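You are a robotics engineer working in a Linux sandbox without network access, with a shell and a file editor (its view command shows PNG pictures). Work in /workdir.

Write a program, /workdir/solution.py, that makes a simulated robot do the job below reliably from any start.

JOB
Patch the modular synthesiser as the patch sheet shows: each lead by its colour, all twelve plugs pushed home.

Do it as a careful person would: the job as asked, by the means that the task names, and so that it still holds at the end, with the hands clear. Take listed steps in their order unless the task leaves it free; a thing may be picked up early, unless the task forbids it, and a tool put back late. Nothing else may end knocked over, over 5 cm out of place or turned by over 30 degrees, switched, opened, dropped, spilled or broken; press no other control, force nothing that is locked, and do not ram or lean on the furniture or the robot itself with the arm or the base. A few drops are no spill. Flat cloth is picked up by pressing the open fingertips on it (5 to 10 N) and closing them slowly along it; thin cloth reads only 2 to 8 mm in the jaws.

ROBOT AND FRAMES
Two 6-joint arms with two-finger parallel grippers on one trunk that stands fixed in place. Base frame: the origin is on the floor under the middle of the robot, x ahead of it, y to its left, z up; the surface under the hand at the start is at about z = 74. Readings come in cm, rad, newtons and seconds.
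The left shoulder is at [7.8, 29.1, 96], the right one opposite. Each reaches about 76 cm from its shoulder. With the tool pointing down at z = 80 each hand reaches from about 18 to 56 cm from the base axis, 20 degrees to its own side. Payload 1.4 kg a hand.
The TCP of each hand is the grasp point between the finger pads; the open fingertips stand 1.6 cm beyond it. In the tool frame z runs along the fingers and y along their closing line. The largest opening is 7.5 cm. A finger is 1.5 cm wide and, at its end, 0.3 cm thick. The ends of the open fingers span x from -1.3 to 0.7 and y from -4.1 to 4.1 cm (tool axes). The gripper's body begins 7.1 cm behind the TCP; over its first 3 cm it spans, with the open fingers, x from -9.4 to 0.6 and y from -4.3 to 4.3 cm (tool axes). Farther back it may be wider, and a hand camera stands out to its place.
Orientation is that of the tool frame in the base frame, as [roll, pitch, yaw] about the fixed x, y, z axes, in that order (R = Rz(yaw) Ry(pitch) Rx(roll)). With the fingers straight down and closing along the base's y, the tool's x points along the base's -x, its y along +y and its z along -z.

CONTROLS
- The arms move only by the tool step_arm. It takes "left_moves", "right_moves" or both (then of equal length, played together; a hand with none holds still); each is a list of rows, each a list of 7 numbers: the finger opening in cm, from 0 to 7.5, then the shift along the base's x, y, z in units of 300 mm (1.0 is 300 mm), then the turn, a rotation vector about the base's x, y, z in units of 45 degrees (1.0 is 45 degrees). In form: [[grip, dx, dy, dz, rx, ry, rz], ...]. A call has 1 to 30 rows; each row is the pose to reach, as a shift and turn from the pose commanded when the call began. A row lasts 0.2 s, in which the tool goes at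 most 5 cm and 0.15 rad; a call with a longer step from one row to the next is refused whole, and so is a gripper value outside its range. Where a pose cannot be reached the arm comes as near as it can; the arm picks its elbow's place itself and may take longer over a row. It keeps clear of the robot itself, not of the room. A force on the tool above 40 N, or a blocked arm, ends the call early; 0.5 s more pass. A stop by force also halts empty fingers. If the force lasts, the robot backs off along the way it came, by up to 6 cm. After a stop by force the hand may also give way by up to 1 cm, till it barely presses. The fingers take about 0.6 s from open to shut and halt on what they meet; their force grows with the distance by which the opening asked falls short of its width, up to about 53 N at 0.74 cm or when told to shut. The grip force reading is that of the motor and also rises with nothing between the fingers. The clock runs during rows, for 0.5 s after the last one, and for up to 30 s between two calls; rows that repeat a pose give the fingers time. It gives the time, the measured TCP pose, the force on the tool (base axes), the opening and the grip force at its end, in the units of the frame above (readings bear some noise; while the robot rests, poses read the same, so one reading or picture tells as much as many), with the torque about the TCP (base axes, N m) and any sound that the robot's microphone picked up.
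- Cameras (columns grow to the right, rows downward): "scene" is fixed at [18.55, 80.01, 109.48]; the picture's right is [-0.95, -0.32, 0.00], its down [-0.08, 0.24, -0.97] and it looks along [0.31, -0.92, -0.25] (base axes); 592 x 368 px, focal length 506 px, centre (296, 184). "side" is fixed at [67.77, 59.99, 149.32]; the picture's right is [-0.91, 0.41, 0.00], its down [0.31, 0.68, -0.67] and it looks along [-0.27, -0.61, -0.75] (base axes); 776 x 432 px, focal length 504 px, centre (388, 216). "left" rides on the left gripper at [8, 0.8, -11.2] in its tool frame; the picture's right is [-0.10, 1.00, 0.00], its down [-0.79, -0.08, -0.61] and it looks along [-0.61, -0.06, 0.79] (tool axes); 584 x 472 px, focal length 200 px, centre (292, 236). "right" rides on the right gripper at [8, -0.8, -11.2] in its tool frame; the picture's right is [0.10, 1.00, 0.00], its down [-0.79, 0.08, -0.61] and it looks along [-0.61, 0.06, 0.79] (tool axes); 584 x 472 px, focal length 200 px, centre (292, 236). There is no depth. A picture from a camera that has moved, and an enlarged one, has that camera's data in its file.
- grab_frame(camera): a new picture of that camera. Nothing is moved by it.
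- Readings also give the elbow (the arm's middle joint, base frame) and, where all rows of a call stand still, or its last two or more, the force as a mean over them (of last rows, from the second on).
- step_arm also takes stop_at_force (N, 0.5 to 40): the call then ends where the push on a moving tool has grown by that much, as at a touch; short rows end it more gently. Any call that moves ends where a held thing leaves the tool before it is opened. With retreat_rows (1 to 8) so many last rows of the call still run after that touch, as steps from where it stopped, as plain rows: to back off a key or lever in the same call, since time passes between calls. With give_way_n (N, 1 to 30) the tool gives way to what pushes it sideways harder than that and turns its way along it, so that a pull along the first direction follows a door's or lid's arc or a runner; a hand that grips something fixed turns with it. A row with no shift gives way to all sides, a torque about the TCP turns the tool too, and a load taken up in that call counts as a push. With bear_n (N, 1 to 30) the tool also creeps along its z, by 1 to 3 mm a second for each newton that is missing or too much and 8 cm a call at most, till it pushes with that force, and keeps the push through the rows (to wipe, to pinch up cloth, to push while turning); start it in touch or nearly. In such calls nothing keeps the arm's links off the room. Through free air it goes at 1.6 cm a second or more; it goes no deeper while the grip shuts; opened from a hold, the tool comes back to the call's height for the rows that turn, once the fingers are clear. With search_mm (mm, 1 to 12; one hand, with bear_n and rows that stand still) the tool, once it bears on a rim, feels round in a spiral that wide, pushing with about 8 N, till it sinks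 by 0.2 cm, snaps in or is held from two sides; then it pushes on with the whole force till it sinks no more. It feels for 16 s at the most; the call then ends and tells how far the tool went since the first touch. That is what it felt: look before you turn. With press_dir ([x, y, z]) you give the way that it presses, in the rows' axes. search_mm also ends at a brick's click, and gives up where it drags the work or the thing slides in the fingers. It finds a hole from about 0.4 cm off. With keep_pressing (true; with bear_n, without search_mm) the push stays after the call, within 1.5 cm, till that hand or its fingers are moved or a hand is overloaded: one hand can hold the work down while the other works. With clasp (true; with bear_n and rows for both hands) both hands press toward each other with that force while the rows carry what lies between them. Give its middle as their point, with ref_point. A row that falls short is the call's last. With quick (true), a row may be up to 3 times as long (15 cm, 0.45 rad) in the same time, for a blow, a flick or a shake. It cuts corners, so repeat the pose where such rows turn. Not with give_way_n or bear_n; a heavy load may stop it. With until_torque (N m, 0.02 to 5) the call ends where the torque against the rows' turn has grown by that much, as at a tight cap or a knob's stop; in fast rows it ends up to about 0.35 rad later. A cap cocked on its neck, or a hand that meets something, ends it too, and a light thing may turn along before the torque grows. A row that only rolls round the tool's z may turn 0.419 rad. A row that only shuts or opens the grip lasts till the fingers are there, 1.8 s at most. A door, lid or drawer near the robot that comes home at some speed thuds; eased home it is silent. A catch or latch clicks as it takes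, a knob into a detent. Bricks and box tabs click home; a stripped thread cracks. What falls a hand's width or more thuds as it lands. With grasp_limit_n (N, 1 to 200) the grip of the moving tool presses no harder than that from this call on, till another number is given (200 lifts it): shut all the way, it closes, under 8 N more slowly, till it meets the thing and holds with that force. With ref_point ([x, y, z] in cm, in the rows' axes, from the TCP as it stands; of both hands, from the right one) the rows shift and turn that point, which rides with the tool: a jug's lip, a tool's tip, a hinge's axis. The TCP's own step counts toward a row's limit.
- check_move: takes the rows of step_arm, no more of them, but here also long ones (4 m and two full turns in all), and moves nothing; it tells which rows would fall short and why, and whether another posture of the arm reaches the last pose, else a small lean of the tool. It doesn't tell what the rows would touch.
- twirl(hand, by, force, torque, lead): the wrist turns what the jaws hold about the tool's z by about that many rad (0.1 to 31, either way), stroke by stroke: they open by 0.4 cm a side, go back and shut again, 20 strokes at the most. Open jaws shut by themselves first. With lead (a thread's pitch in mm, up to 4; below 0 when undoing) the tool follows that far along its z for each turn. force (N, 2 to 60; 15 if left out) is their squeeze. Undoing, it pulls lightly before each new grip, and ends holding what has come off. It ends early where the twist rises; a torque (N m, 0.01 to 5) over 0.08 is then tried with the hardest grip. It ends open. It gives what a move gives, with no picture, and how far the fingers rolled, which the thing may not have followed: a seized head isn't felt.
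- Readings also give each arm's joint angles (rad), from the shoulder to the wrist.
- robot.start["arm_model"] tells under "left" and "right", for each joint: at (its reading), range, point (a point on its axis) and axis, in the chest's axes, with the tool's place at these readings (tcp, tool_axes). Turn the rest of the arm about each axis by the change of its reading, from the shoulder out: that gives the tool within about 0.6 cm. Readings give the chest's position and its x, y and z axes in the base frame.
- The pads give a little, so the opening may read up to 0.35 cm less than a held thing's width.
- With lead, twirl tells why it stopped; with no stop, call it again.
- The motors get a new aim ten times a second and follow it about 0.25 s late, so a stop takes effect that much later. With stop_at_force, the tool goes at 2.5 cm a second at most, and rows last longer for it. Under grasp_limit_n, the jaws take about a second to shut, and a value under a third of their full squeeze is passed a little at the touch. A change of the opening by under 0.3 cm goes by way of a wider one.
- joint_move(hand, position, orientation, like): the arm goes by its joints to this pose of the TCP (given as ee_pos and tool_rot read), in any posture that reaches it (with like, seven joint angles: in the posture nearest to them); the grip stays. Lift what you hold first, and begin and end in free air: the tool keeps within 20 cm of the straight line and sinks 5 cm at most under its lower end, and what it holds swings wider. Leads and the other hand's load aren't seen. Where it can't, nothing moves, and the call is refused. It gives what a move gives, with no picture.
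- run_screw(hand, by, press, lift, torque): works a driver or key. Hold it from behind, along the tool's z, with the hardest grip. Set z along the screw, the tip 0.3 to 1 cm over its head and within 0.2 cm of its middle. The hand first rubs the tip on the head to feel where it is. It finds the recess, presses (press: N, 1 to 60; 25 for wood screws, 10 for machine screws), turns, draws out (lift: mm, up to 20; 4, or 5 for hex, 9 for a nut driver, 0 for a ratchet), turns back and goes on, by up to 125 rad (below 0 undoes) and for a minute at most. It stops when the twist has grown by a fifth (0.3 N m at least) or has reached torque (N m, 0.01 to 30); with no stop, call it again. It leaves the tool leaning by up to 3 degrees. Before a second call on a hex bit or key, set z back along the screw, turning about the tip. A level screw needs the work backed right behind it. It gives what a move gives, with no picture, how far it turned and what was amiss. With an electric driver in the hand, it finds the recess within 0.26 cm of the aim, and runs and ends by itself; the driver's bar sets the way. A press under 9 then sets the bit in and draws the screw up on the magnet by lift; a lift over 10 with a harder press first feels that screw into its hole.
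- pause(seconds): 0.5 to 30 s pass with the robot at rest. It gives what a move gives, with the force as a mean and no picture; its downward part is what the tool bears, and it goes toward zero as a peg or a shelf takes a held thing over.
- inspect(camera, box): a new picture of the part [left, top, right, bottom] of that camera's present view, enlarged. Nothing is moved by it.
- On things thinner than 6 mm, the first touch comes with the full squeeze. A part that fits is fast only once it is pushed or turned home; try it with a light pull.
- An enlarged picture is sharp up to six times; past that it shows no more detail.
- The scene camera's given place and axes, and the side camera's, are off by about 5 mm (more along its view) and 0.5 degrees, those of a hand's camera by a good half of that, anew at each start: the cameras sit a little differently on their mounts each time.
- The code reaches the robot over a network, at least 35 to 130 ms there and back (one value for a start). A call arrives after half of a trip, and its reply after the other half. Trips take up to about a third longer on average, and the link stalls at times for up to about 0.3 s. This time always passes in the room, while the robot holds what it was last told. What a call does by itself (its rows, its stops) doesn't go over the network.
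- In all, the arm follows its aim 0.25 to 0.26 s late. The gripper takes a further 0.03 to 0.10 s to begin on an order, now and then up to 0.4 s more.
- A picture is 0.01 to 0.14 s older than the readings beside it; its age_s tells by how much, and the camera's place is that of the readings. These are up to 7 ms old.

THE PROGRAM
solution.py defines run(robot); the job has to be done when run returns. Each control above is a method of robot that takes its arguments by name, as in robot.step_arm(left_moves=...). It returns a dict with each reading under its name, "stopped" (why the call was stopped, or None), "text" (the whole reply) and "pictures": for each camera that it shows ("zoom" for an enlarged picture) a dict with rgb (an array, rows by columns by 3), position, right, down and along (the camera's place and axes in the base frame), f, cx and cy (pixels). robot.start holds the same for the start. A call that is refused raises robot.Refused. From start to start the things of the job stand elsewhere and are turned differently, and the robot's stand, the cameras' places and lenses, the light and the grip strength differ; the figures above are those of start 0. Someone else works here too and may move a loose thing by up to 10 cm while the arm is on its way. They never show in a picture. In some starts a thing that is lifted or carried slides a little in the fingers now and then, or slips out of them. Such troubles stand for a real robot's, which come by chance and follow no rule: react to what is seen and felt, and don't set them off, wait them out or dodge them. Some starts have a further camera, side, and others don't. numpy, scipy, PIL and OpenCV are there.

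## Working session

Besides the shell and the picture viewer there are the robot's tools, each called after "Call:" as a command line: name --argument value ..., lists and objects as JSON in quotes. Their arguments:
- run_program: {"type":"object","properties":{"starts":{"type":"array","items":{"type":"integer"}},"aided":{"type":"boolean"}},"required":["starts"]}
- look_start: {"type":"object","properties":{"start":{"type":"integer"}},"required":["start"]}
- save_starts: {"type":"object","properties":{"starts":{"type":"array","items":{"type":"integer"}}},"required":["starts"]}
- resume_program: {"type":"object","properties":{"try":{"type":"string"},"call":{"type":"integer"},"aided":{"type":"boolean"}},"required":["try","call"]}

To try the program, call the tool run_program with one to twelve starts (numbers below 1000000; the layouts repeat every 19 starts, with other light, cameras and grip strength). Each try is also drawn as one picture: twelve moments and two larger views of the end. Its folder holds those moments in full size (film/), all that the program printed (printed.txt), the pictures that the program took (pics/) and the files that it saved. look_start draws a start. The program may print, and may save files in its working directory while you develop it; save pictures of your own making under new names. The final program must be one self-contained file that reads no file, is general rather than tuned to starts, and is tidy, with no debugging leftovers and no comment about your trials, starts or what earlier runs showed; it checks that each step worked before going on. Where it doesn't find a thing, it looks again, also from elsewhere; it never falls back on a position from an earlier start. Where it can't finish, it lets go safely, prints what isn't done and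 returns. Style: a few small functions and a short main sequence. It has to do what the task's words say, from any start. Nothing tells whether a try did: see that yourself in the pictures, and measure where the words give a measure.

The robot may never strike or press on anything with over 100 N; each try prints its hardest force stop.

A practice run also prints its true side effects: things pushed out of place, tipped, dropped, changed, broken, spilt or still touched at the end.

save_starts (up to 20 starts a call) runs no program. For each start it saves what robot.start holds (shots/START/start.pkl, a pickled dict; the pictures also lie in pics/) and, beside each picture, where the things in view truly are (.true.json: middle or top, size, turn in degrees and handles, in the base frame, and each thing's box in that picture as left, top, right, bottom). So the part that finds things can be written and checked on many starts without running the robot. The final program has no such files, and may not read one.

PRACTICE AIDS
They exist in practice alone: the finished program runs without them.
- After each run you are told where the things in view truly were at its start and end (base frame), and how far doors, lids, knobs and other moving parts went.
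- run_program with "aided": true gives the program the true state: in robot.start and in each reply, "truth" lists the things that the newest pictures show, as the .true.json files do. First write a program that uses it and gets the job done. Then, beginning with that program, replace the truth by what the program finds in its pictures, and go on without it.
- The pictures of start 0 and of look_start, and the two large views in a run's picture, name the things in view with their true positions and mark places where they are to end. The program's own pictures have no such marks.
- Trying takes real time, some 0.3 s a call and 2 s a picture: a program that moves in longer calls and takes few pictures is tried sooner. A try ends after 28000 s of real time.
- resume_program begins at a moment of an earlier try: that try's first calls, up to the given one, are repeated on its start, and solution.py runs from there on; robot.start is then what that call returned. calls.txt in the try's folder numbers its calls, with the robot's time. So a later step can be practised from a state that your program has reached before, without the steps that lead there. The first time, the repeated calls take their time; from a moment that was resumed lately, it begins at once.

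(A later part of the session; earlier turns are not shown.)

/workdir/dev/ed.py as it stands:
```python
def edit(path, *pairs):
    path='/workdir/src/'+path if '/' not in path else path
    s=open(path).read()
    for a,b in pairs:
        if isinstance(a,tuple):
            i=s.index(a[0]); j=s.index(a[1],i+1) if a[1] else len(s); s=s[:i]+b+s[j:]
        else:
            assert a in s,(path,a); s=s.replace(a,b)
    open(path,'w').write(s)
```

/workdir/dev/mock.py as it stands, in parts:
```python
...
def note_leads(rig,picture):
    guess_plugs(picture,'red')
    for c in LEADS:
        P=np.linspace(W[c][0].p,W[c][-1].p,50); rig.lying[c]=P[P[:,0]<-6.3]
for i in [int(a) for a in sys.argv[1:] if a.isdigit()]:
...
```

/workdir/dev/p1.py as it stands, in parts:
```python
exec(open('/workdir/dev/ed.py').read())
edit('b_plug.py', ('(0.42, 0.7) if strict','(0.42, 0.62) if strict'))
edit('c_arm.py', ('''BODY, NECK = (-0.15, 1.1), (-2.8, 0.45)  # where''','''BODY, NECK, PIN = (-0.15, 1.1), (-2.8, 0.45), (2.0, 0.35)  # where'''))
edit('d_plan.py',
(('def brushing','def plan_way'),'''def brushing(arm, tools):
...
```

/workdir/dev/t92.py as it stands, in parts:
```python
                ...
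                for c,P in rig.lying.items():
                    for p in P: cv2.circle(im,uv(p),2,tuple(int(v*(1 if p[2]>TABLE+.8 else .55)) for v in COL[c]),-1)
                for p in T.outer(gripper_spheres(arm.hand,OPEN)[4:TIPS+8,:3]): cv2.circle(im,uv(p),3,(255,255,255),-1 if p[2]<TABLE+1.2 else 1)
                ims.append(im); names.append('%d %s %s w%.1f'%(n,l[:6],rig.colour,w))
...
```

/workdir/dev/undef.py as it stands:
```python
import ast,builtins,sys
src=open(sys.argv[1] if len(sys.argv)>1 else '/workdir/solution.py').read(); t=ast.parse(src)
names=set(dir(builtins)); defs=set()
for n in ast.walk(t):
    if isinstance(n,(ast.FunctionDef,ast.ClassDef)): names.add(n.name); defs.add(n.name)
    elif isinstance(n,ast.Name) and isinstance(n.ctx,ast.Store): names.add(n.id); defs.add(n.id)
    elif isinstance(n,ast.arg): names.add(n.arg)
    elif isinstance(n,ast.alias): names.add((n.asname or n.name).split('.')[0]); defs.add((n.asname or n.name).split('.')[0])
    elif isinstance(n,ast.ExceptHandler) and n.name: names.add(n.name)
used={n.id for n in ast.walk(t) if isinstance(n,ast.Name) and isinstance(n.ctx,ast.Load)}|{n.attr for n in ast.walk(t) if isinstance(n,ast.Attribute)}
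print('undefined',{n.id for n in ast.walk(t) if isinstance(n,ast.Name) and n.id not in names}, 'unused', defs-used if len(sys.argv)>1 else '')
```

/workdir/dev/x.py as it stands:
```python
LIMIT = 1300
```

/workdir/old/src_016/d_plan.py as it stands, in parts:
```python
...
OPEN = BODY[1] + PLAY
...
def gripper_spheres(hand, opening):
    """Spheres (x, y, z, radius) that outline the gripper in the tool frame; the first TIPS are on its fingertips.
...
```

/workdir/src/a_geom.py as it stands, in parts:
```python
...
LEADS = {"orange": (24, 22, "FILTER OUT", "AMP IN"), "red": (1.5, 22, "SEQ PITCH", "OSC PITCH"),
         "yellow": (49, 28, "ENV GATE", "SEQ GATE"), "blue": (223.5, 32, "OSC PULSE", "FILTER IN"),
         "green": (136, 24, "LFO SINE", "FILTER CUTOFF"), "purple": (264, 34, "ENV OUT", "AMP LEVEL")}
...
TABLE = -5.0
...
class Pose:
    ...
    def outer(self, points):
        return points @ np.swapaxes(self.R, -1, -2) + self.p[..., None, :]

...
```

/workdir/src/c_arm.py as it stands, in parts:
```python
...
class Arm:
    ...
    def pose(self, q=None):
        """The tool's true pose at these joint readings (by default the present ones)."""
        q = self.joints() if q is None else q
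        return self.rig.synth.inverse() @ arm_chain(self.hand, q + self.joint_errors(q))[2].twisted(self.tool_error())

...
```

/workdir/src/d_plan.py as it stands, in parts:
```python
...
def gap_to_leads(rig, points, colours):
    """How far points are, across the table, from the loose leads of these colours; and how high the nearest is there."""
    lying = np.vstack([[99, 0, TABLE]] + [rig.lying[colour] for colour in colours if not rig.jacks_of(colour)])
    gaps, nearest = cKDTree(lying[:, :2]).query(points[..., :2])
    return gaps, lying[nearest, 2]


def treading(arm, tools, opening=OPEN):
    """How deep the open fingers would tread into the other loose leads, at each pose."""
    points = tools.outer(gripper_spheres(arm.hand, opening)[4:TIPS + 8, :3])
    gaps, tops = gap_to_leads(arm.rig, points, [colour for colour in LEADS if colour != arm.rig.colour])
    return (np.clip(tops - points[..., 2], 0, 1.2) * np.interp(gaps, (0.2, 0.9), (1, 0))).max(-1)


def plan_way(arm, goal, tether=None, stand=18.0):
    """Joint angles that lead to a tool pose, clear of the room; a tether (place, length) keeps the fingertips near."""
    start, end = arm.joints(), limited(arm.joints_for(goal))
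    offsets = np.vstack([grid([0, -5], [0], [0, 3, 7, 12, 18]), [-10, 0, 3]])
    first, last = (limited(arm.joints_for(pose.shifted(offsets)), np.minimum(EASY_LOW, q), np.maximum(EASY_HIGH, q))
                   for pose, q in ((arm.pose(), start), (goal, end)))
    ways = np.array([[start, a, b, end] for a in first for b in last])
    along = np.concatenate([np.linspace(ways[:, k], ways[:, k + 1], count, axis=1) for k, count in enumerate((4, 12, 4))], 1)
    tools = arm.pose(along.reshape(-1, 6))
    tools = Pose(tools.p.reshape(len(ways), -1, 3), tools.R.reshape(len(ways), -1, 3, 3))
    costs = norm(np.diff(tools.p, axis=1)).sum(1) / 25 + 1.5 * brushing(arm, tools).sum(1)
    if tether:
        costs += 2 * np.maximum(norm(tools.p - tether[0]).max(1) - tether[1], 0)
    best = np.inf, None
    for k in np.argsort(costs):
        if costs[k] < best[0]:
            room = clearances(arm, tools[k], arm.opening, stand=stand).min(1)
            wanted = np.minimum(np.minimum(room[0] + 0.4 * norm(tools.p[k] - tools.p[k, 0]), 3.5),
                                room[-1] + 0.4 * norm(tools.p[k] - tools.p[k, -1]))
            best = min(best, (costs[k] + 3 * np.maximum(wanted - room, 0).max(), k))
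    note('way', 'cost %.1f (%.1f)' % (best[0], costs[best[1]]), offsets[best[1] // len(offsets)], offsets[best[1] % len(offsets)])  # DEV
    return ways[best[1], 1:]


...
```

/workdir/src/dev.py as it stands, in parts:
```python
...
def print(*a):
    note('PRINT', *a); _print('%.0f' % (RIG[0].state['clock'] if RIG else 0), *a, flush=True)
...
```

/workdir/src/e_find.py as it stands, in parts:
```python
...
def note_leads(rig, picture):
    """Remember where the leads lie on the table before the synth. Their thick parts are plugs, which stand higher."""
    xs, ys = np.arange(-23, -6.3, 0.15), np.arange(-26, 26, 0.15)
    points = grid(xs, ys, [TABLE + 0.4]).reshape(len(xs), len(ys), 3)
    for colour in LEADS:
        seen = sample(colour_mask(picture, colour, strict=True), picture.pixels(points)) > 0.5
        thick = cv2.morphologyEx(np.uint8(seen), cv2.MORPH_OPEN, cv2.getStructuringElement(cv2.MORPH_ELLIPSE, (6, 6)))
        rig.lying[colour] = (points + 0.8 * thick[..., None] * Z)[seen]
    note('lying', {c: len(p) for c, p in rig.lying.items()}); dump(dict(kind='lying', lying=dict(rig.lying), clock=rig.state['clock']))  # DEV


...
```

View /workdir/view/a.png

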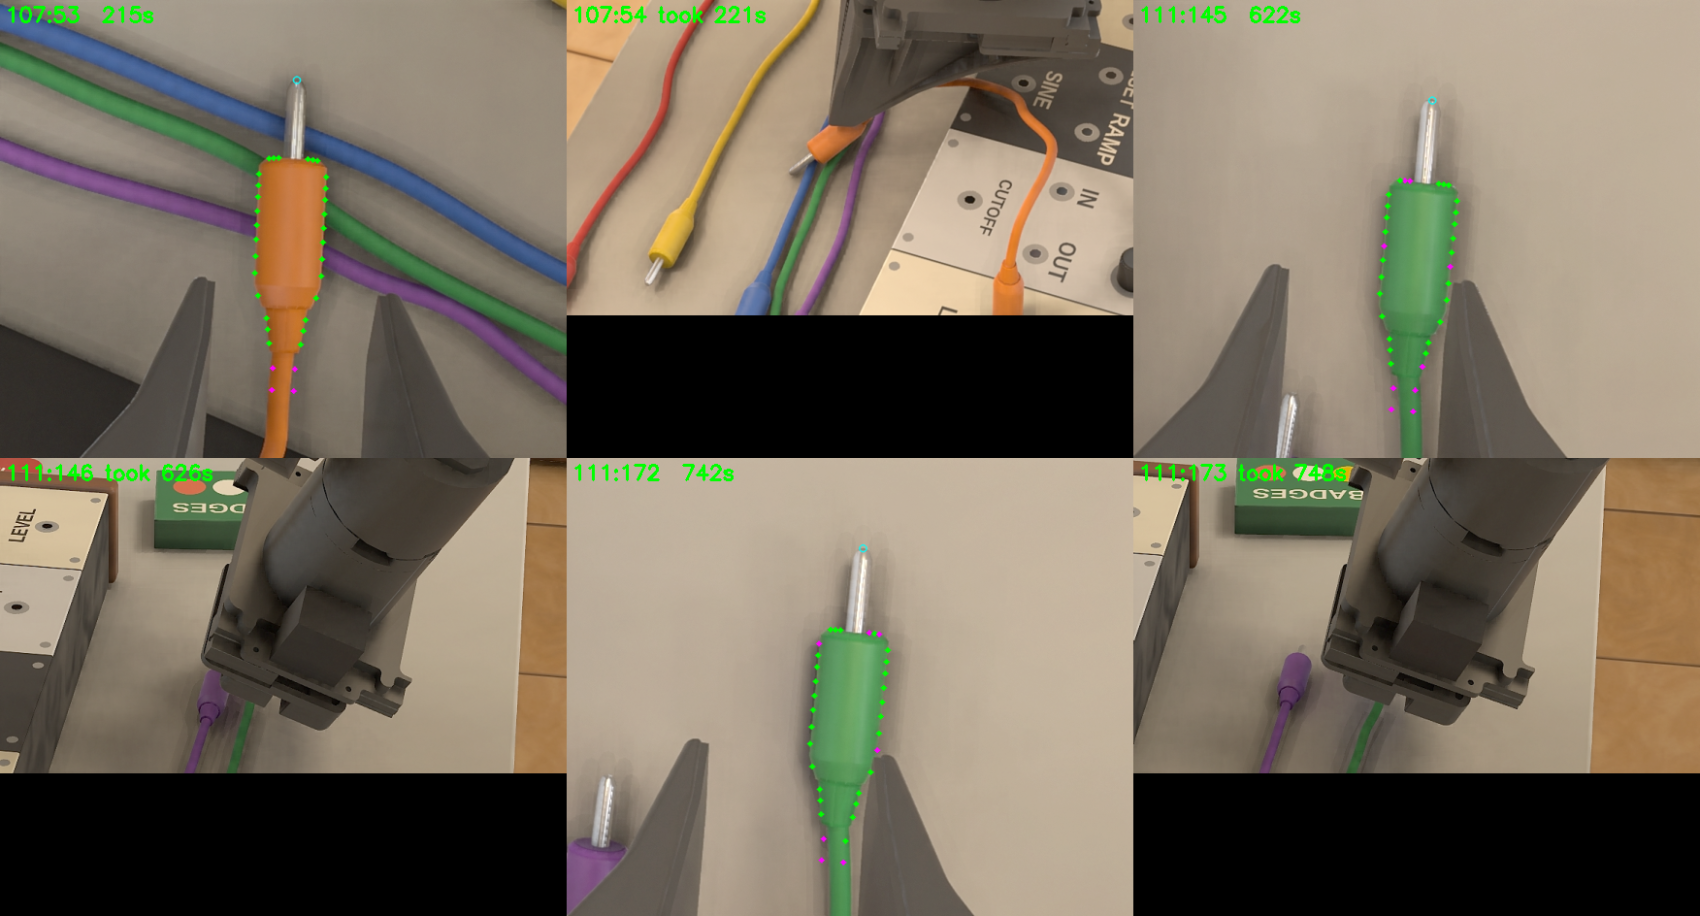

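```bash
cd /workdir; cat > /tmp/e.py <<'EOF'
exec(open('/workdir/dev/ed.py').read())
edit('d_plan.py',
 (('def treading','def plan_way'),'''def treading(arm, tools, opening=OPEN):
    """How deep the open gripper would tread into the other loose leads, at each pose. Its rear spheres lie far apart."""
    spheres = gripper_spheres(arm.hand, opening)[4:-5]
    points = tools.outer(spheres[:, :3])
    low, depths = points[..., 2] < TABLE + 1.6, np.zeros(points.shape[:-1])
    gaps, tops = gap_to_leads(arm.rig, points[low], [colour for colour in LEADS if colour != arm.rig.colour])
    gaps -= np.broadcast_to(np.interp(spheres[:, 2], (-5, 0), (0.7, 0)), low.shape)[low]
    depths[low] = np.clip(tops + 0.2 - points[low][:, 2], 0, 1.2) * np.interp(gaps, (0.2, 0.9), (1, 0))
    return depths.max(-1)


'''))
EOF
python3 /tmp/e.py; sed -i 's/\[4:TIPS+8,:3\]): cv2.circle(im,uv(p),3,(255,255,255),-1 if p\[2\]<TABLE+1.2 else 1)/[4:-5,:3]):\n                    if p[2]<TABLE+2: cv2.circle(im,uv(p),3,(255,255,255),-1 if p[2]<TABLE+1.2 else 1)/; s/150-25\*/150-14*/g; s/cv2.circle(im,uv(p),2,/cv2.circle(im,uv(p),1,/' dev/t92.py; python3 dev/t92.py 021_start{107,111,113,115,109,114} | cut -c1-130
```

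```text
107  163.6 orange w 0.01 [-0.44  0.37 -1.07] tread 1.20 6.4 r phi59 tilt0 skew0 e0.60 aside0.00 gap0.83 fau {'o': 344, 'r': 430, '
107  182.3 orange w 1.06 [ 0.04 -0.04 -0.44] tread 1.17 7.9 r phi58 tilt0 skew0 e0.75 aside0.00 gap0.80 fau {'o': 433, 'r': 677, '
107  221.2 orange w 0.01 [ 0.15  0.28 -1.28] tread 0.00 6.2 r phi51 tilt0 skew0 e0.75 aside0.01 gap0.71 fau {'o': 189, 'r': 687, '
111  159.0 orange w 1.08 [ 0.15  0.22 -0.39] tread 0.61 5.5 l phi66 tilt2 skew0 e0.56 aside0.01 gap0.70 fau {'o': 616, 'r': 503, '
111  203.1 orange w 1.06 [-0.02  0.04 -0.24] tread 0.81 -0.5 l phi113 tilt0 skew0 e0.75 aside-0.00 gap1.86  {'o': 159, 'r': 454, '
111  571.6 green w 1.02 [ 0.52  0.11 -0.24] tread 0.58 3.2 l phi123 tilt0 skew0 e0.60 aside0.01 gap1.79 fa {'o': 0, 'r': 0, 'y': 0
111  626.5 green w 0.0 [-0.41 -0.37 -0.87] tread 0.00 3.2 r phi68 tilt-23 skew0 e0.26 aside0.29 gap0.71 f {'o': 0, 'r': 0, 'y': 0,
111  748.3 green w 0.03 [-0.6  -0.43 -1.06] tread 0.00 4.1 r phi67 tilt-18 skew0 e0.35 aside0.23 gap0.90 f {'o': 0, 'r': 0, 'y': 0
111  838.7 green w 0.0 [-0.34  0.33 -1.05] tread 0.34 2.6 r phi140 tilt0 skew-7 e0.59 aside0.01 gap0.92 f {'o': 0, 'r': 0, 'y': 0,
113  583.5 blue w 1.06 [ 0.41  0.05 -0.63] tread 0.23 3.3 r phi68 tilt21 skew0 e0.75 aside-0.26 gap1.26 f {'o': 0, 'r': 0, 'y': 0,
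113  740.1 green w 0.0 [-0.38 -0.23 -1.16] tread 1.20 5.4 r phi59 tilt0 skew0 e0.60 aside-0.03 gap0.80 fa {'o': 0, 'r': 0, 'y': 0,
113  759.9 green w 0.0 [-0.51  0.07 -1.21] tread 1.20 7.3 r phi59 tilt0 skew0 e0.60 aside0.05 gap0.82 fau {'o': 0, 'r': 0, 'y': 0,
113  799.0 green w 1.06 [ 0.06 -0.1  -0.14] tread 1.20 7.1 r phi59 tilt0 skew0 e0.60 aside0.01 gap0.81 fau {'o': 0, 'r': 0, 'y': 0
115  160.2 orange w 0.0 [-1.1  -0.03 -1.7 ] tread 1.20 4.9 r phi59 tilt0 skew0 e0.59 aside-0.02 gap0.83 fa {'o': 440, 'r': 461, 'y
115  176.2 orange w 0.84 [ 0.08 -0.01 -1.22] tread 0.32 5.6 r phi60 tilt0 skew0 e0.60 aside-0.01 gap0.84 fa {'o': 283, 'r': 327, '
115  214.1 orange w 1.07 [-0.2  -0.17 -0.63] tread 0.41 3.4 r phi59 tilt0 skew0 e0.60 aside0.01 gap0.82 fau {'o': 707, 'r': 636, '
115  597.7 green w 1.03 [-0.49 -0.28 -0.09] tread 1.20 5.7 r phi66 tilt-5 skew0 e0.52 aside0.08 gap0.69 fa {'o': 205, 'r': 0, 'y':
109  625.9 green w 1.23 [-0.44 -0.2  -0.12] tread 0.57 7.4 r phi58 tilt0 skew0 e0.59 aside0.02 gap0.71 fau {'o': 0, 'r': 339, 'y':
114  272.2 orange w 1.03 [-0.3   0.2  -0.16] tread 0.60 5.4 l phi59 tilt0 skew0 e0.58 aside-0.01 gap0.81 fa {'o': 602, 'r': 709, '
114  423.2 red w 1.03 [-0.25  0.17 -0.53] tread 0.00 7.5 l phi64 tilt0 skew0 e0.75 aside0.00 gap0.70 fau {'o': 0, 'r': 236, 'y': 4
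114  667.7 green w 1.03 [-0.11 -0.24 -0.67] tread 1.20 5.1 r phi65 tilt0 skew0 e0.59 aside0.03 gap1.02 fau {'o': 0, 'r': 0, 'y': 0
102 [74  9  6  4  9]
```

View /workdir/view/a.png

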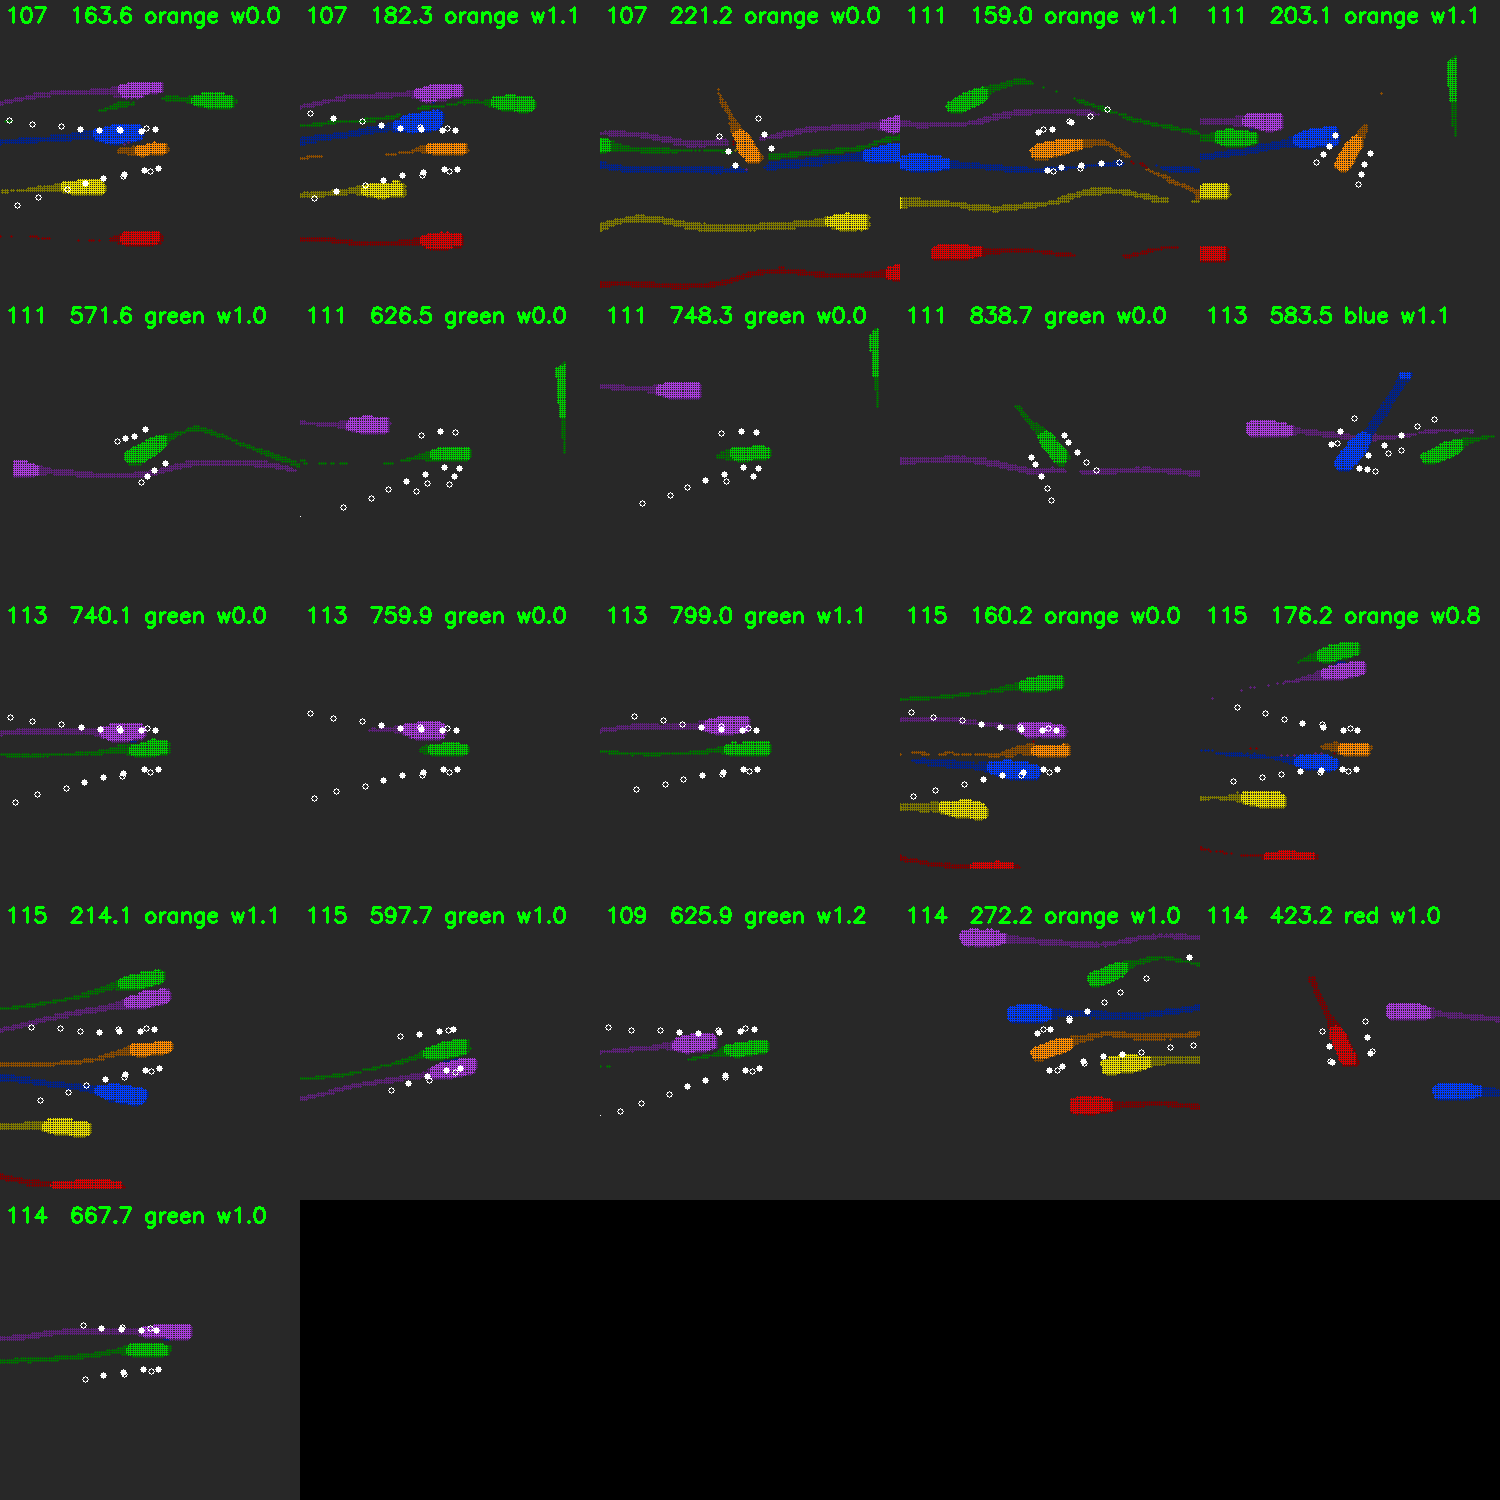

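```bash
cd /workdir; cat > dev/t93.py <<'EOF'
import sys,glob,re,numpy as np
def V(s): return [np.array(m.split(),float) for m in re.findall(r'\[([^\]]*)\]',s)]
R=[]
for d in sorted(sum((glob.glob(f'/workdir/runs/{r}*') for r in sys.argv[1:]),[])):
    if d[-3:] in('108','110') and '021' in d: continue
    N=open(d+'/notes.txt').read().split('\n'); ch=None
    for i,l in enumerate(N):
        b=l[7:]
        if b.startswith('  choice') and not N[i-1][7:].startswith('  choice'): ch=b; P=None
        if b.startswith('AGAIN'): ch=None
        if b.startswith('close '): cl=V(b)
        if b.startswith('settle P'): P=V(b)[0]
        if b.startswith('width') and ch:
            t=int(re.search(r'tilt(-?\d+)',ch).group(1)); w=float(b.split()[1])
            if abs(t)>=10 and 'NECK' not in ch and 'PIN' not in ch: R.append((abs(t),d[-12:],l[:6],re.search(r'phi.*gap\S+',ch).group(0),'z%.1f pz%.2f'%(cl[0][2],cl[1][2]),'P',P,'w',w,V(b)[0][2]))
for r in sorted(R,key=lambda r:r[0]): print(*r)
EOF
python3 dev/t93.py 017 019 020 021 | cut -c1-150; grep -n "off_middle" old/*/d_plan.py | cut -c1-200
```

```text
10 020_start100  685.0 phi68 tilt10 skew0 e0.48 aside-0.14 gap0.70 z-4.3 pz-0.00 P [ 0.01  0.09 -0.11] w 1.01 -0.02
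10 020_start101  478.9 phi68 tilt10 skew0 e0.45 aside-0.16 gap0.69 z-4.4 pz0.00 P [-0.15  0.02 -0.08] w 1.03 0.01
10 020_start101  520.4 phi68 tilt-10 skew0 e0.44 aside0.13 gap0.72 z-4.4 pz-0.00 P [ 0.04 -0.12 -0.1 ] w 1.02 -0.09
10 020_start104   50.6 phi123 tilt10 skew24 e0.39 aside-0.23 gap0.32 z-4.4 pz-0.00 P [ 0.12 -0.19  0.1 ] w 1.03 0.37
10 020_start106   81.5 phi129 tilt-10 skew-33 e0.43 aside0.11 gap0.75 z-4.4 pz-0.04 P [0.49 0.15 0.27] w 1.06 0.29
10 /020_start98  661.7 phi68 tilt10 skew0 e0.47 aside-0.15 gap0.69 z-4.3 pz0.00 P [-0.05  0.11 -0.02] w 1.08 0.04
10 021_start109  681.3 phi67 tilt-10 skew0 e0.63 aside0.13 gap0.70 z-3.1 pz-0.89 P [0.67 0.13 0.83] w 1.07 0.9
10 021_start109 1035.2 phi68 tilt10 skew0 e0.75 aside-0.15 gap0.82 z-4.3 pz-0.38 P [ 0.44  0.24 -0.14] w 1.07 -0.15
10 021_start113 1076.5 phi68 tilt10 skew0 e0.45 aside0.37 gap0.34 z-4.4 pz-0.00 P [-0.1  -0.03 -0.23] w 1.05 -0.16
10 021_start114  621.1 phi68 tilt10 skew0 e0.61 aside-0.10 gap0.70 z-4.3 pz-0.17 P [ 0.16 -0.06 -0.14] w 1.07 -0.0
10 021_start133  684.4 phi68 tilt10 skew0 e0.46 aside0.06 gap0.32 z-4.4 pz-0.00 P [ 0.06  0.04 -0.26] w 1.1 -0.18
11 /017_start85   92.2 phi121 tilt-11 skew-32 e0.38 aside0.01 gap1.41 z-4.4 pz0.00 P [ 0.27  0.03 -0.04] w 1.06 -0.03
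11 020_start103   89.5 phi128 tilt-11 skew-51 e0.26 aside-0.26 gap0.74 z-4.4 pz-0.02 P [ 0.35 -0.02 -0.09] w 0.0 -0.67
11 020_start103  120.0 phi125 tilt-11 skew-51 e0.26 aside-0.20 gap0.69 z-4.4 pz-0.03 P [ 0.11 -0.02 -0.01] w 1.08 -0.1
11 020_start103  660.7 phi68 tilt11 skew0 e0.44 aside-0.12 gap0.71 z-4.3 pz0.00 P [ 0.17  0.06 -0.14] w 1.05 -0.05
11 020_start106   33.4 phi122 tilt-11 skew-18 e0.40 aside0.21 gap0.84 z-4.3 pz0.00 P [-0.11  0.11  0.35] w 1.04 0.44
11 /020_start95  480.3 phi68 tilt-11 skew0 e0.63 aside0.15 gap0.49 z-4.2 pz-0.47 P None w 1.08 0.01
11 021_start109  237.6 phi67 tilt11 skew0 e0.60 aside-0.16 gap0.72 z-4.2 pz-0.32 P None w 1.07 0.03
11 021_start112  717.9 phi68 tilt11 skew0 e0.44 aside-0.04 gap0.45 z-4.4 pz-0.00 P [-0.14 -0.09 -0.23] w 1.07 -0.13
12 /017_start82  199.7 phi-51 tilt12 skew-31 e0.35 aside-0.00 gap1.10 z-4.4 pz0.02 P [0.33 0.09 0.02] w 0.98 -0.02
12 020_start102  436.4 phi68 tilt12 skew0 e0.42 aside-0.17 gap0.71 z-4.4 pz0.00 P [ 0.17  0.01 -0.03] w 1.04 0.02
12 020_start104  546.5 phi68 tilt12 skew0 e0.43 aside-0.16 gap1.02 z-4.4 pz-0.00 P [ 0.16 -0.05 -0.1 ] w 1.06 0.04
12 020_start105  497.9 phi68 tilt12 skew0 e0.60 aside0.02 gap0.70 z-4.3 pz-0.00 P [ 0.06  0.16 -1.52] w 0.02 -1.81
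12 /020_start98  594.1 phi67 tilt-12 skew0 e0.43 aside0.17 gap0.71 z-4.4 pz-0.00 P [-0.11 -0.21 -0.04] w 1.05 0.04
12 021_start112  611.6 phi68 tilt-12 skew0 e0.43 aside0.14 gap0.69 z-4.4 pz-0.00 P [-0.01 -0.18 -0.23] w 1.04 -0.11
12 021_start114  839.9 phi68 tilt12 skew0 e0.42 aside0.40 gap0.30 z-4.4 pz-0.00 P [-0.08  0.12 -0.25] w 1.02 -0.12
12 021_start133  911.2 phi68 tilt12 skew0 e0.42 aside-0.16 gap0.54 z-4.4 pz-0.00 P [-0.14  0.23 -0.16] w 1.07 -0.03
13 /019_start82   91.6 phi-48 tilt13 skew-30 e0.36 aside0.12 gap1.06 z-4.4 pz0.01 P [0.22 0.01 0.26] w 1.04 0.1
13 020_start101   39.4 phi129 tilt-13 skew-11 e0.40 aside0.14 gap0.79 z-4.4 pz0.00 P [0.11 0.17 0.16] w 1.06 0.28
13 020_start101   96.6 phi126 tilt-13 skew-40 e0.31 aside0.13 gap0.93 z-4.4 pz-0.05 P [0.61 0.31 0.1 ] w 1.01 0.02
13 020_start101  192.8 phi68 tilt13 skew0 e0.60 aside-0.16 gap0.71 z-3.5 pz-0.45 P None w 1.05 -0.33
13 020_start102  511.7 phi68 tilt13 skew0 e0.42 aside-0.18 gap0.68 z-4.4 pz-0.00 P [-0.06  0.14 -0.08] w 1.03 -0.05
13 020_start105  626.1 phi68 tilt-13 skew0 e0.67 aside0.18 gap0.71 z-3.5 pz-0.62 P None w 1.08 -0.23
13 /020_start96   37.9 phi136 tilt13 skew9 e0.42 aside-0.18 gap0.59 z-4.4 pz0.00 P [ 0.12 -0.01  0.12] w 1.07 0.31
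13 /020_start96  289.6 phi68 tilt13 skew0 e0.62 aside-0.17 gap0.71 z-4.4 pz-0.30 P [-0.05 -0.03 -0.04] w 1.08 0.09
13 021_start107  122.4 phi132 tilt-13 skew-32 e0.35 aside0.08 gap0.88 z-4.4 pz-0.01 P [0.47 0.18 0.11] w 1.08 0.29
13 021_start107  624.8 phi68 tilt-13 skew0 e0.41 aside0.15 gap0.70 z-4.4 pz0.00 P [ 0.25 -0.12 -0.2 ] w 1.07 -0.08
13 021_start112  543.2 phi68 tilt-13 skew0 e0.42 aside0.17 gap0.73 z-4.4 pz-0.00 P [ 0.16  0.   -0.16] w 1.07 -0.12
13 021_start133  100.5 phi120 tilt13 skew29 e0.35 aside-0.11 gap0.66 z-4.4 pz0.01 P [ 0.19 -0.07 -0.02] w 1.04 0.23
14 020_start100  120.3 phi131 tilt-14 skew-27 e0.38 aside0.16 gap1.31 z-4.3 pz0.00 P [-0.01  0.33  0.01] w 1.06 0.14
14 020_start100  598.4 phi68 tilt-14 skew0 e0.40 aside0.14 gap0.65 z-4.4 pz0.00 P [ 0.31 -0.21 -0.2 ] w 1.04 -0.06
14 020_start103  592.2 phi68 tilt-14 skew0 e0.40 aside-0.19 gap0.67 z-4.4 pz0.00 P [ 0.07 -0.04 -0.27] w 1.06 -0.12
14 /020_start95  135.5 phi120 tilt14 skew-7 e0.43 aside-0.40 gap-0.20 z-4.4 pz0.00 P [-1.1  -0.06 -1.13] w 0.0 -0.85
14 /020_start95 1078.4 phi68 tilt-14 skew0 e0.40 aside0.20 gap0.68 z-4.4 pz-0.00 P [-0.08 -0.23 -0.18] w 1.05 -0.12
14 021_start111 1019.2 phi66 tilt-14 skew0 e0.39 aside0.17 gap0.93 z-4.4 pz-0.00 P [ 0.13 -0.32 -0.12] w 1.09 -0.13
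14 021_start112  650.5 phi68 tilt-14 skew0 e0.40 aside-0.16 gap0.66 z-4.4 pz-0.00 P [ 0.14 -0.12 -0.31] w 1.06 -0.14
14 021_start114  766.3 phi68 tilt-14 skew0 e0.39 aside0.22 gap0.71 z-4.4 pz-0.00 P [ 0.16 -0.02 -0.38] w 1.02 -0.26
14 021_start115  558.1 phi68 tilt14 skew0 e0.40 aside-0.20 gap0.62 z-4.4 pz0.00 P [ 0.27  0.15 -0.24] w 1.06 -0.1
14 021_start115  795.8 phi68 tilt14 skew0 e0.40 aside-0.21 gap0.65 z-4.3 pz0.00 P [ 0.18  0.25 -0.14] w 1.01 -0.04
14 021_start116  185.6 phi68 tilt14 skew0 e0.53 aside-0.16 gap0.69 z-4.4 pz-0.28 P [0.41 0.06 0.22] w 1.08 0.25
14 021_start133   63.9 phi120 tilt14 skew21 e0.35 aside-0.17 gap0.73 z-4.4 pz-0.01 P [-0.27  0.   -0.1 ] w 0.02 -0.91
15 /020_start99  467.8 phi68 tilt15 skew0 e0.62 aside-0.19 gap0.68 z-4.1 pz-0.23 P [-0.06 -0.09 -0.27] w 1.05 -0.39
15 021_start109  101.7 phi134 tilt15 skew24 e0.32 aside-0.28 gap0.85 z-4.4 pz-0.00 P [ 0.25 -0.26  0.06] w 1.09 0.25
15 021_start111  229.2 phi68 tilt-15 skew0 e0.74 aside0.20 gap1.51 z-4.2 pz-0.37 P [-0.16 -0.31  0.  ] w 1.07 0.02
15 021_start135  548.8 phi68 tilt15 skew0 e0.39 aside0.38 gap0.70 z-4.4 pz0.00 P [ 0.01  0.11 -0.03] w 1.08 0.04
16 020_start103  472.7 phi68 tilt-16 skew0 e0.61 aside0.21 gap0.69 z-4.2 pz-0.33 P [-0.38 -0.48  0.04] w 1.08 0.13
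16 021_start112  501.8 phi68 tilt16 skew0 e0.37 aside0.40 gap0.30 z-4.4 pz-0.00 P [-0.35 -0.08 -0.28] w 1.08 -0.11
16 021_start135  725.7 phi68 tilt-16 skew0 e0.38 aside-0.40 gap0.31 z-4.4 pz-0.00 P [-0.37 -0.   -0.17] w 1.05 -0.11
17 /017_start82  114.3 phi-93 tilt17 skew0 e0.37 aside-0.01 gap1.70 z-4.4 pz-0.00 P [0.24 0.34 0.22] w 1.06 0.23
17 020_start103   40.1 phi123 tilt-17 skew-29 e0.30 aside0.22 gap0.74 z-4.4 pz0.01 P [0.23 0.39 0.08] w 1.07 0.32
17 /020_start97  249.2 phi68 tilt-17 skew0 e0.60 aside0.21 gap0.70 z-3.8 pz-0.45 P None w 1.06 -0.22
17 021_start111  936.0 phi68 tilt-17 skew0 e0.61 aside0.23 gap0.70 z-4.2 pz-0.44 P [-0.04  0.01  0.07] w 1.08 0.11
18 /017_start86   30.6 phi122 tilt-18 skew-1 e0.35 aside-0.02 gap0.66 z-4.4 pz-0.02 P [ 0.24  0.16 -0.08] w 1.05 0.13
18 020_start105  714.1 phi68 tilt-18 skew0 e0.59 aside-0.20 gap0.68 z-4.0 pz-0.30 P None w 1.08 -0.12
18 /020_start97  780.6 phi68 tilt18 skew0 e0.38 aside0.40 gap0.35 z-4.4 pz0.00 P [ 0.2   0.02 -0.3 ] w 0.0 -0.51
18 021_start111  748.3 phi67 tilt-18 skew0 e0.35 aside0.23 gap0.90 z-4.4 pz-0.00 P [-0.76 -0.37 -1.44] w 0.03 -1.06
19 020_start102  555.0 phi68 tilt-19 skew0 e0.61 aside0.15 gap0.70 z-4.3 pz-0.32 P [ 0.03 -0.08 -0.  ] w 1.07 0.1
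19 /020_start98  453.9 phi61 tilt-19 skew0 e0.64 aside0.24 gap0.75 z-4.0 pz-0.30 P None w 1.11 -0.05
19 /020_start99  665.0 phi68 tilt19 skew0 e0.50 aside0.40 gap0.58 z-4.0 pz-0.22 P None w 1.07 -0.06
19 021_start107  662.2 phi67 tilt19 skew0 e0.61 aside-0.17 gap0.70 z-4.1 pz-0.27 P [0.39 0.02 0.08] w 1.07 0.14
19 021_start114  327.8 phi68 tilt19 skew0 e0.60 aside-0.11 gap0.38 z-4.3 pz-0.34 P [-0.07  0.13  0.08] w 1.08 0.12
19 021_start116  684.7 phi68 tilt19 skew0 e0.34 aside0.40 gap0.32 z-4.4 pz0.00 P [ 0.08  0.22 -0.13] w 1.06 -0.05
20 /017_start85   32.5 phi119 tilt20 skew-1 e0.34 aside0.04 gap0.70 z-4.4 pz-0.00 P [ 0.38 -0.53  0.07] w 1.07 0.11
20 020_start100  457.3 phi68 tilt20 skew0 e0.51 aside-0.24 gap0.32 z-4.2 pz-0.24 P [-0.06  0.25 -0.  ] w 1.09 0.03
20 020_start103  552.9 phi68 tilt-20 skew0 e0.43 aside0.27 gap0.30 z-4.1 pz-0.33 P None w 1.04 -0.01
20 021_start113   55.5 phi122 tilt-20 skew-24 e0.23 aside0.16 gap0.79 z-4.4 pz0.01 P [0.24 0.33 0.13] w 1.03 0.23
21 /017_start91   96.0 phi139 tilt21 skew0 e0.31 aside0.01 gap1.03 z-4.4 pz-0.07 P [ 0.32 -0.46  0.8 ] w 0.01 1.2
21 020_start100  203.2 phi68 tilt-21 skew0 e0.60 aside-0.40 gap0.63 z-3.0 pz-0.71 P None w 1.05 0.16
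21 020_start105   27.9 phi-98 tilt21 skew0 e0.31 aside0.18 gap0.69 z-4.3 pz-0.00 P [ 0.37  0.21 -0.  ] w 1.04 -0.02
21 /020_start95  377.2 phi68 tilt21 skew0 e0.53 aside-0.27 gap0.30 z-4.3 pz-0.31 P [-0.13  0.33 -0.02] w 1.03 0.05
21 /020_start97 1199.8 phi68 tilt21 skew0 e0.60 aside0.38 gap0.68 z-4.4 pz-0.16 P [ 0.53  0.27 -1.28] w 0.0 -1.45
21 021_start107  492.6 phi62 tilt-21 skew0 e0.72 aside0.27 gap0.81 z-4.0 pz-0.33 P [ 0.29 -0.1  -0.03] w 1.07 -0.21
21 021_start113  583.5 phi68 tilt21 skew0 e0.75 aside-0.26 gap1.26 z-4.3 pz-0.10 P [ 0.65  0.39 -0.44] w 1.06 -0.63
22 /020_start95  283.2 phi110 tilt22 skew3 e0.29 aside-0.26 gap1.04 z-4.4 pz-0.00 P [ 0.04  0.08 -0.04] w 1.06 0.16
22 /020_start97  872.2 phi68 tilt-22 skew0 e0.35 aside-0.14 gap0.68 z-4.4 pz0.00 P [ 0.07  0.08 -0.48] w 1.02 -0.41
22 021_start109  495.0 phi68 tilt-22 skew0 e0.59 aside0.28 gap0.48 z-4.0 pz-0.21 P [-0.14 -0.27  0.1 ] w 1.04 0.12
22 021_start115   51.7 phi137 tilt22 skew1 e0.30 aside-0.23 gap0.76 z-4.4 pz0.00 P [ 0.21 -0.26  0.2 ] w 1.07 0.38
23 /019_start86  122.5 phi131 tilt-23 skew-25 e0.10 aside-0.32 gap0.69 z-4.4 pz-0.01 P [ 0.11  0.04 -0.1 ] w 1.0 -0.12
23 /020_start95 1035.1 phi63 tilt-23 skew0 e0.46 aside-0.40 gap0.31 z-3.8 pz-0.59 P [0.35 0.13 0.6 ] w 1.03 0.59
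23 /020_start96  794.8 phi68 tilt23 skew0 e0.61 aside0.40 gap0.69 z-4.0 pz-0.30 P [0.19 0.15 0.15] w 1.06 0.1
23 021_start111  626.5 phi68 tilt-23 skew0 e0.26 aside0.29 gap0.71 z-4.4 pz-0.00 P [-0.67 -0.33 -1.39] w 0.0 -0.87
23 021_start111  792.4 phi68 tilt-23 skew0 e0.29 aside0.31 gap0.81 z-4.4 pz-0.00 P [ 0.22 -0.29 -0.36] w 1.06 -0.18
24 /017_start77   41.4 phi136 tilt24 skew1 e0.27 aside-0.02 gap0.44 z-4.4 pz0.00 P [ 0.29 -0.16 -0.11] w 1.03 -0.0
24 /019_start77   48.2 phi138 tilt24 skew2 e0.24 aside-0.01 gap0.35 z-4.4 pz-0.00 P [ 0.27 -0.28  0.03] w 1.04 0.16
24 020_start105   79.8 phi131 tilt-24 skew-24 e0.12 aside0.09 gap0.67 z-4.4 pz-0.01 P [ 0.27  0.03 -0.09] w 1.04 -0.06
28 /017_start86   77.5 phi134 tilt-28 skew-15 e0.10 aside-0.04 gap0.72 z-4.4 pz-0.00 P [ 0.09  0.04 -0.18] w 1.04 0.02
30 /017_start82   55.0 phi135 tilt-30 skew1 e0.15 aside0.08 gap0.04 z-4.4 pz0.00 P [-0.99 -0.33 -1.  ] w 0.0 -0.27
30 /020_start95 1010.2 phi66 tilt-30 skew0 e0.54 aside-0.40 gap0.75 z-3.0 pz-0.78 P [ 0.55 -0.3   0.92] w 0.0 1.02
32 020_start102  228.0 phi68 tilt32 skew0 e0.60 aside0.39 gap0.65 z-2.9 pz-0.82 P None w 0.95 0.15
35 /017_start77   95.6 phi-91 tilt35 skew-3 e0.20 aside-0.25 gap-0.10 z-4.4 pz-0.01 P [0.38 0.25 0.33] w 0.01 -0.34
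35 /017_start94  122.7 phi-71 tilt35 skew23 e0.12 aside-0.14 gap1.26 z-4.4 pz-0.01 P [0.32 0.08 0.12] w 0.0 0.97
37 /020_start97  167.4 phi68 tilt-37 skew0 e0.60 aside-0.40 gap0.61 z-3.0 pz-0.79 P [ 0.49 -0.45  0.97] w 1.01 0.98
old/src_020/d_plan.py:168:        off_middle = abs(aside - 0.8 * tilt * (tools.R[..., 1] @ level))
old/src_020/d_plan.py:170:                + 4 * np.minimum(depth, 0.6) + 0.5 * depth - 1.5 * abs(skews) - 1.5 * off_middle - 10 * fault
old/src_021/d_plan.py:178:        off_middle = abs(aside - 0.8 * tilt * (tools.R[..., 1] @ level))
old/src_021/d_plan.py:180:                + 4 * np.minimum(depth, 0.6) + 0.5 * depth - 1.5 * abs(skews) - 1.5 * off_middle - 10 * fault
```

```bash
cd /workdir; cat > /tmp/e.py <<'EOF'
exec(open('/workdir/dev/ed.py').read())
edit('d_plan.py',
 (('def treading','def plan_way'),'''def treading(arm, tools, opening=OPEN):
    """How deep the open gripper would tread into the other loose leads, at each pose."""
    points = tools.outer(gripper_spheres(arm.hand, opening)[4:, :3])
    low, depths = points[..., 2] < TABLE + 1.4, np.zeros(points.shape[:-1])
    gaps, tops = gap_to_leads(arm.rig, points[low], [colour for colour in LEADS if colour != arm.rig.colour])
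    depths[low] = np.clip(tops + 0.1 - points[low][:, 2], 0, 1.2) * np.interp(gaps, (0.2, 0.9), (1, 0))
    return depths.max(-1)


'''))
edit('e_find.py',('np.arange(-26, 26, 0.15)','np.arange(-24.5, 24.5, 0.15)'))
edit('/workdir/dev/mock.py',('W[c][-1].p,50)','W[c][-1].p,400)'))
EOF
python3 /tmp/e.py; bash dev/b.sh dev/x.py; python3 dev/undef.py solution.py; (python3 dev/mock.py 13 0 | grep -v COLLISION > /tmp/a0 2>&1 & python3 dev/mock.py 2 15 2>&1 | grep -v COLLISION > /tmp/a1; wait); tail -20 /tmp/a0 /tmp/a1
```

```text
undefined set() unused {'__getitem__', '__init__', '__matmul__', 'run', 'SWING', '_'}tail: option used in invalid context -- 2
```

```bash
cd /workdir; cat /tmp/a0 /tmp/a1 | cut -c1-160 | head -40
```

```text
#### layout 13
488 All twelve plugs are home.
cpu 29 clock 488
#### layout 0
586 All twelve plugs are home.
cpu 33 clock 586
#### layout 2
559 All twelve plugs are home.
cpu 35 clock 559
#### layout 15
560 All twelve plugs are home.
cpu 39 clock 560
```

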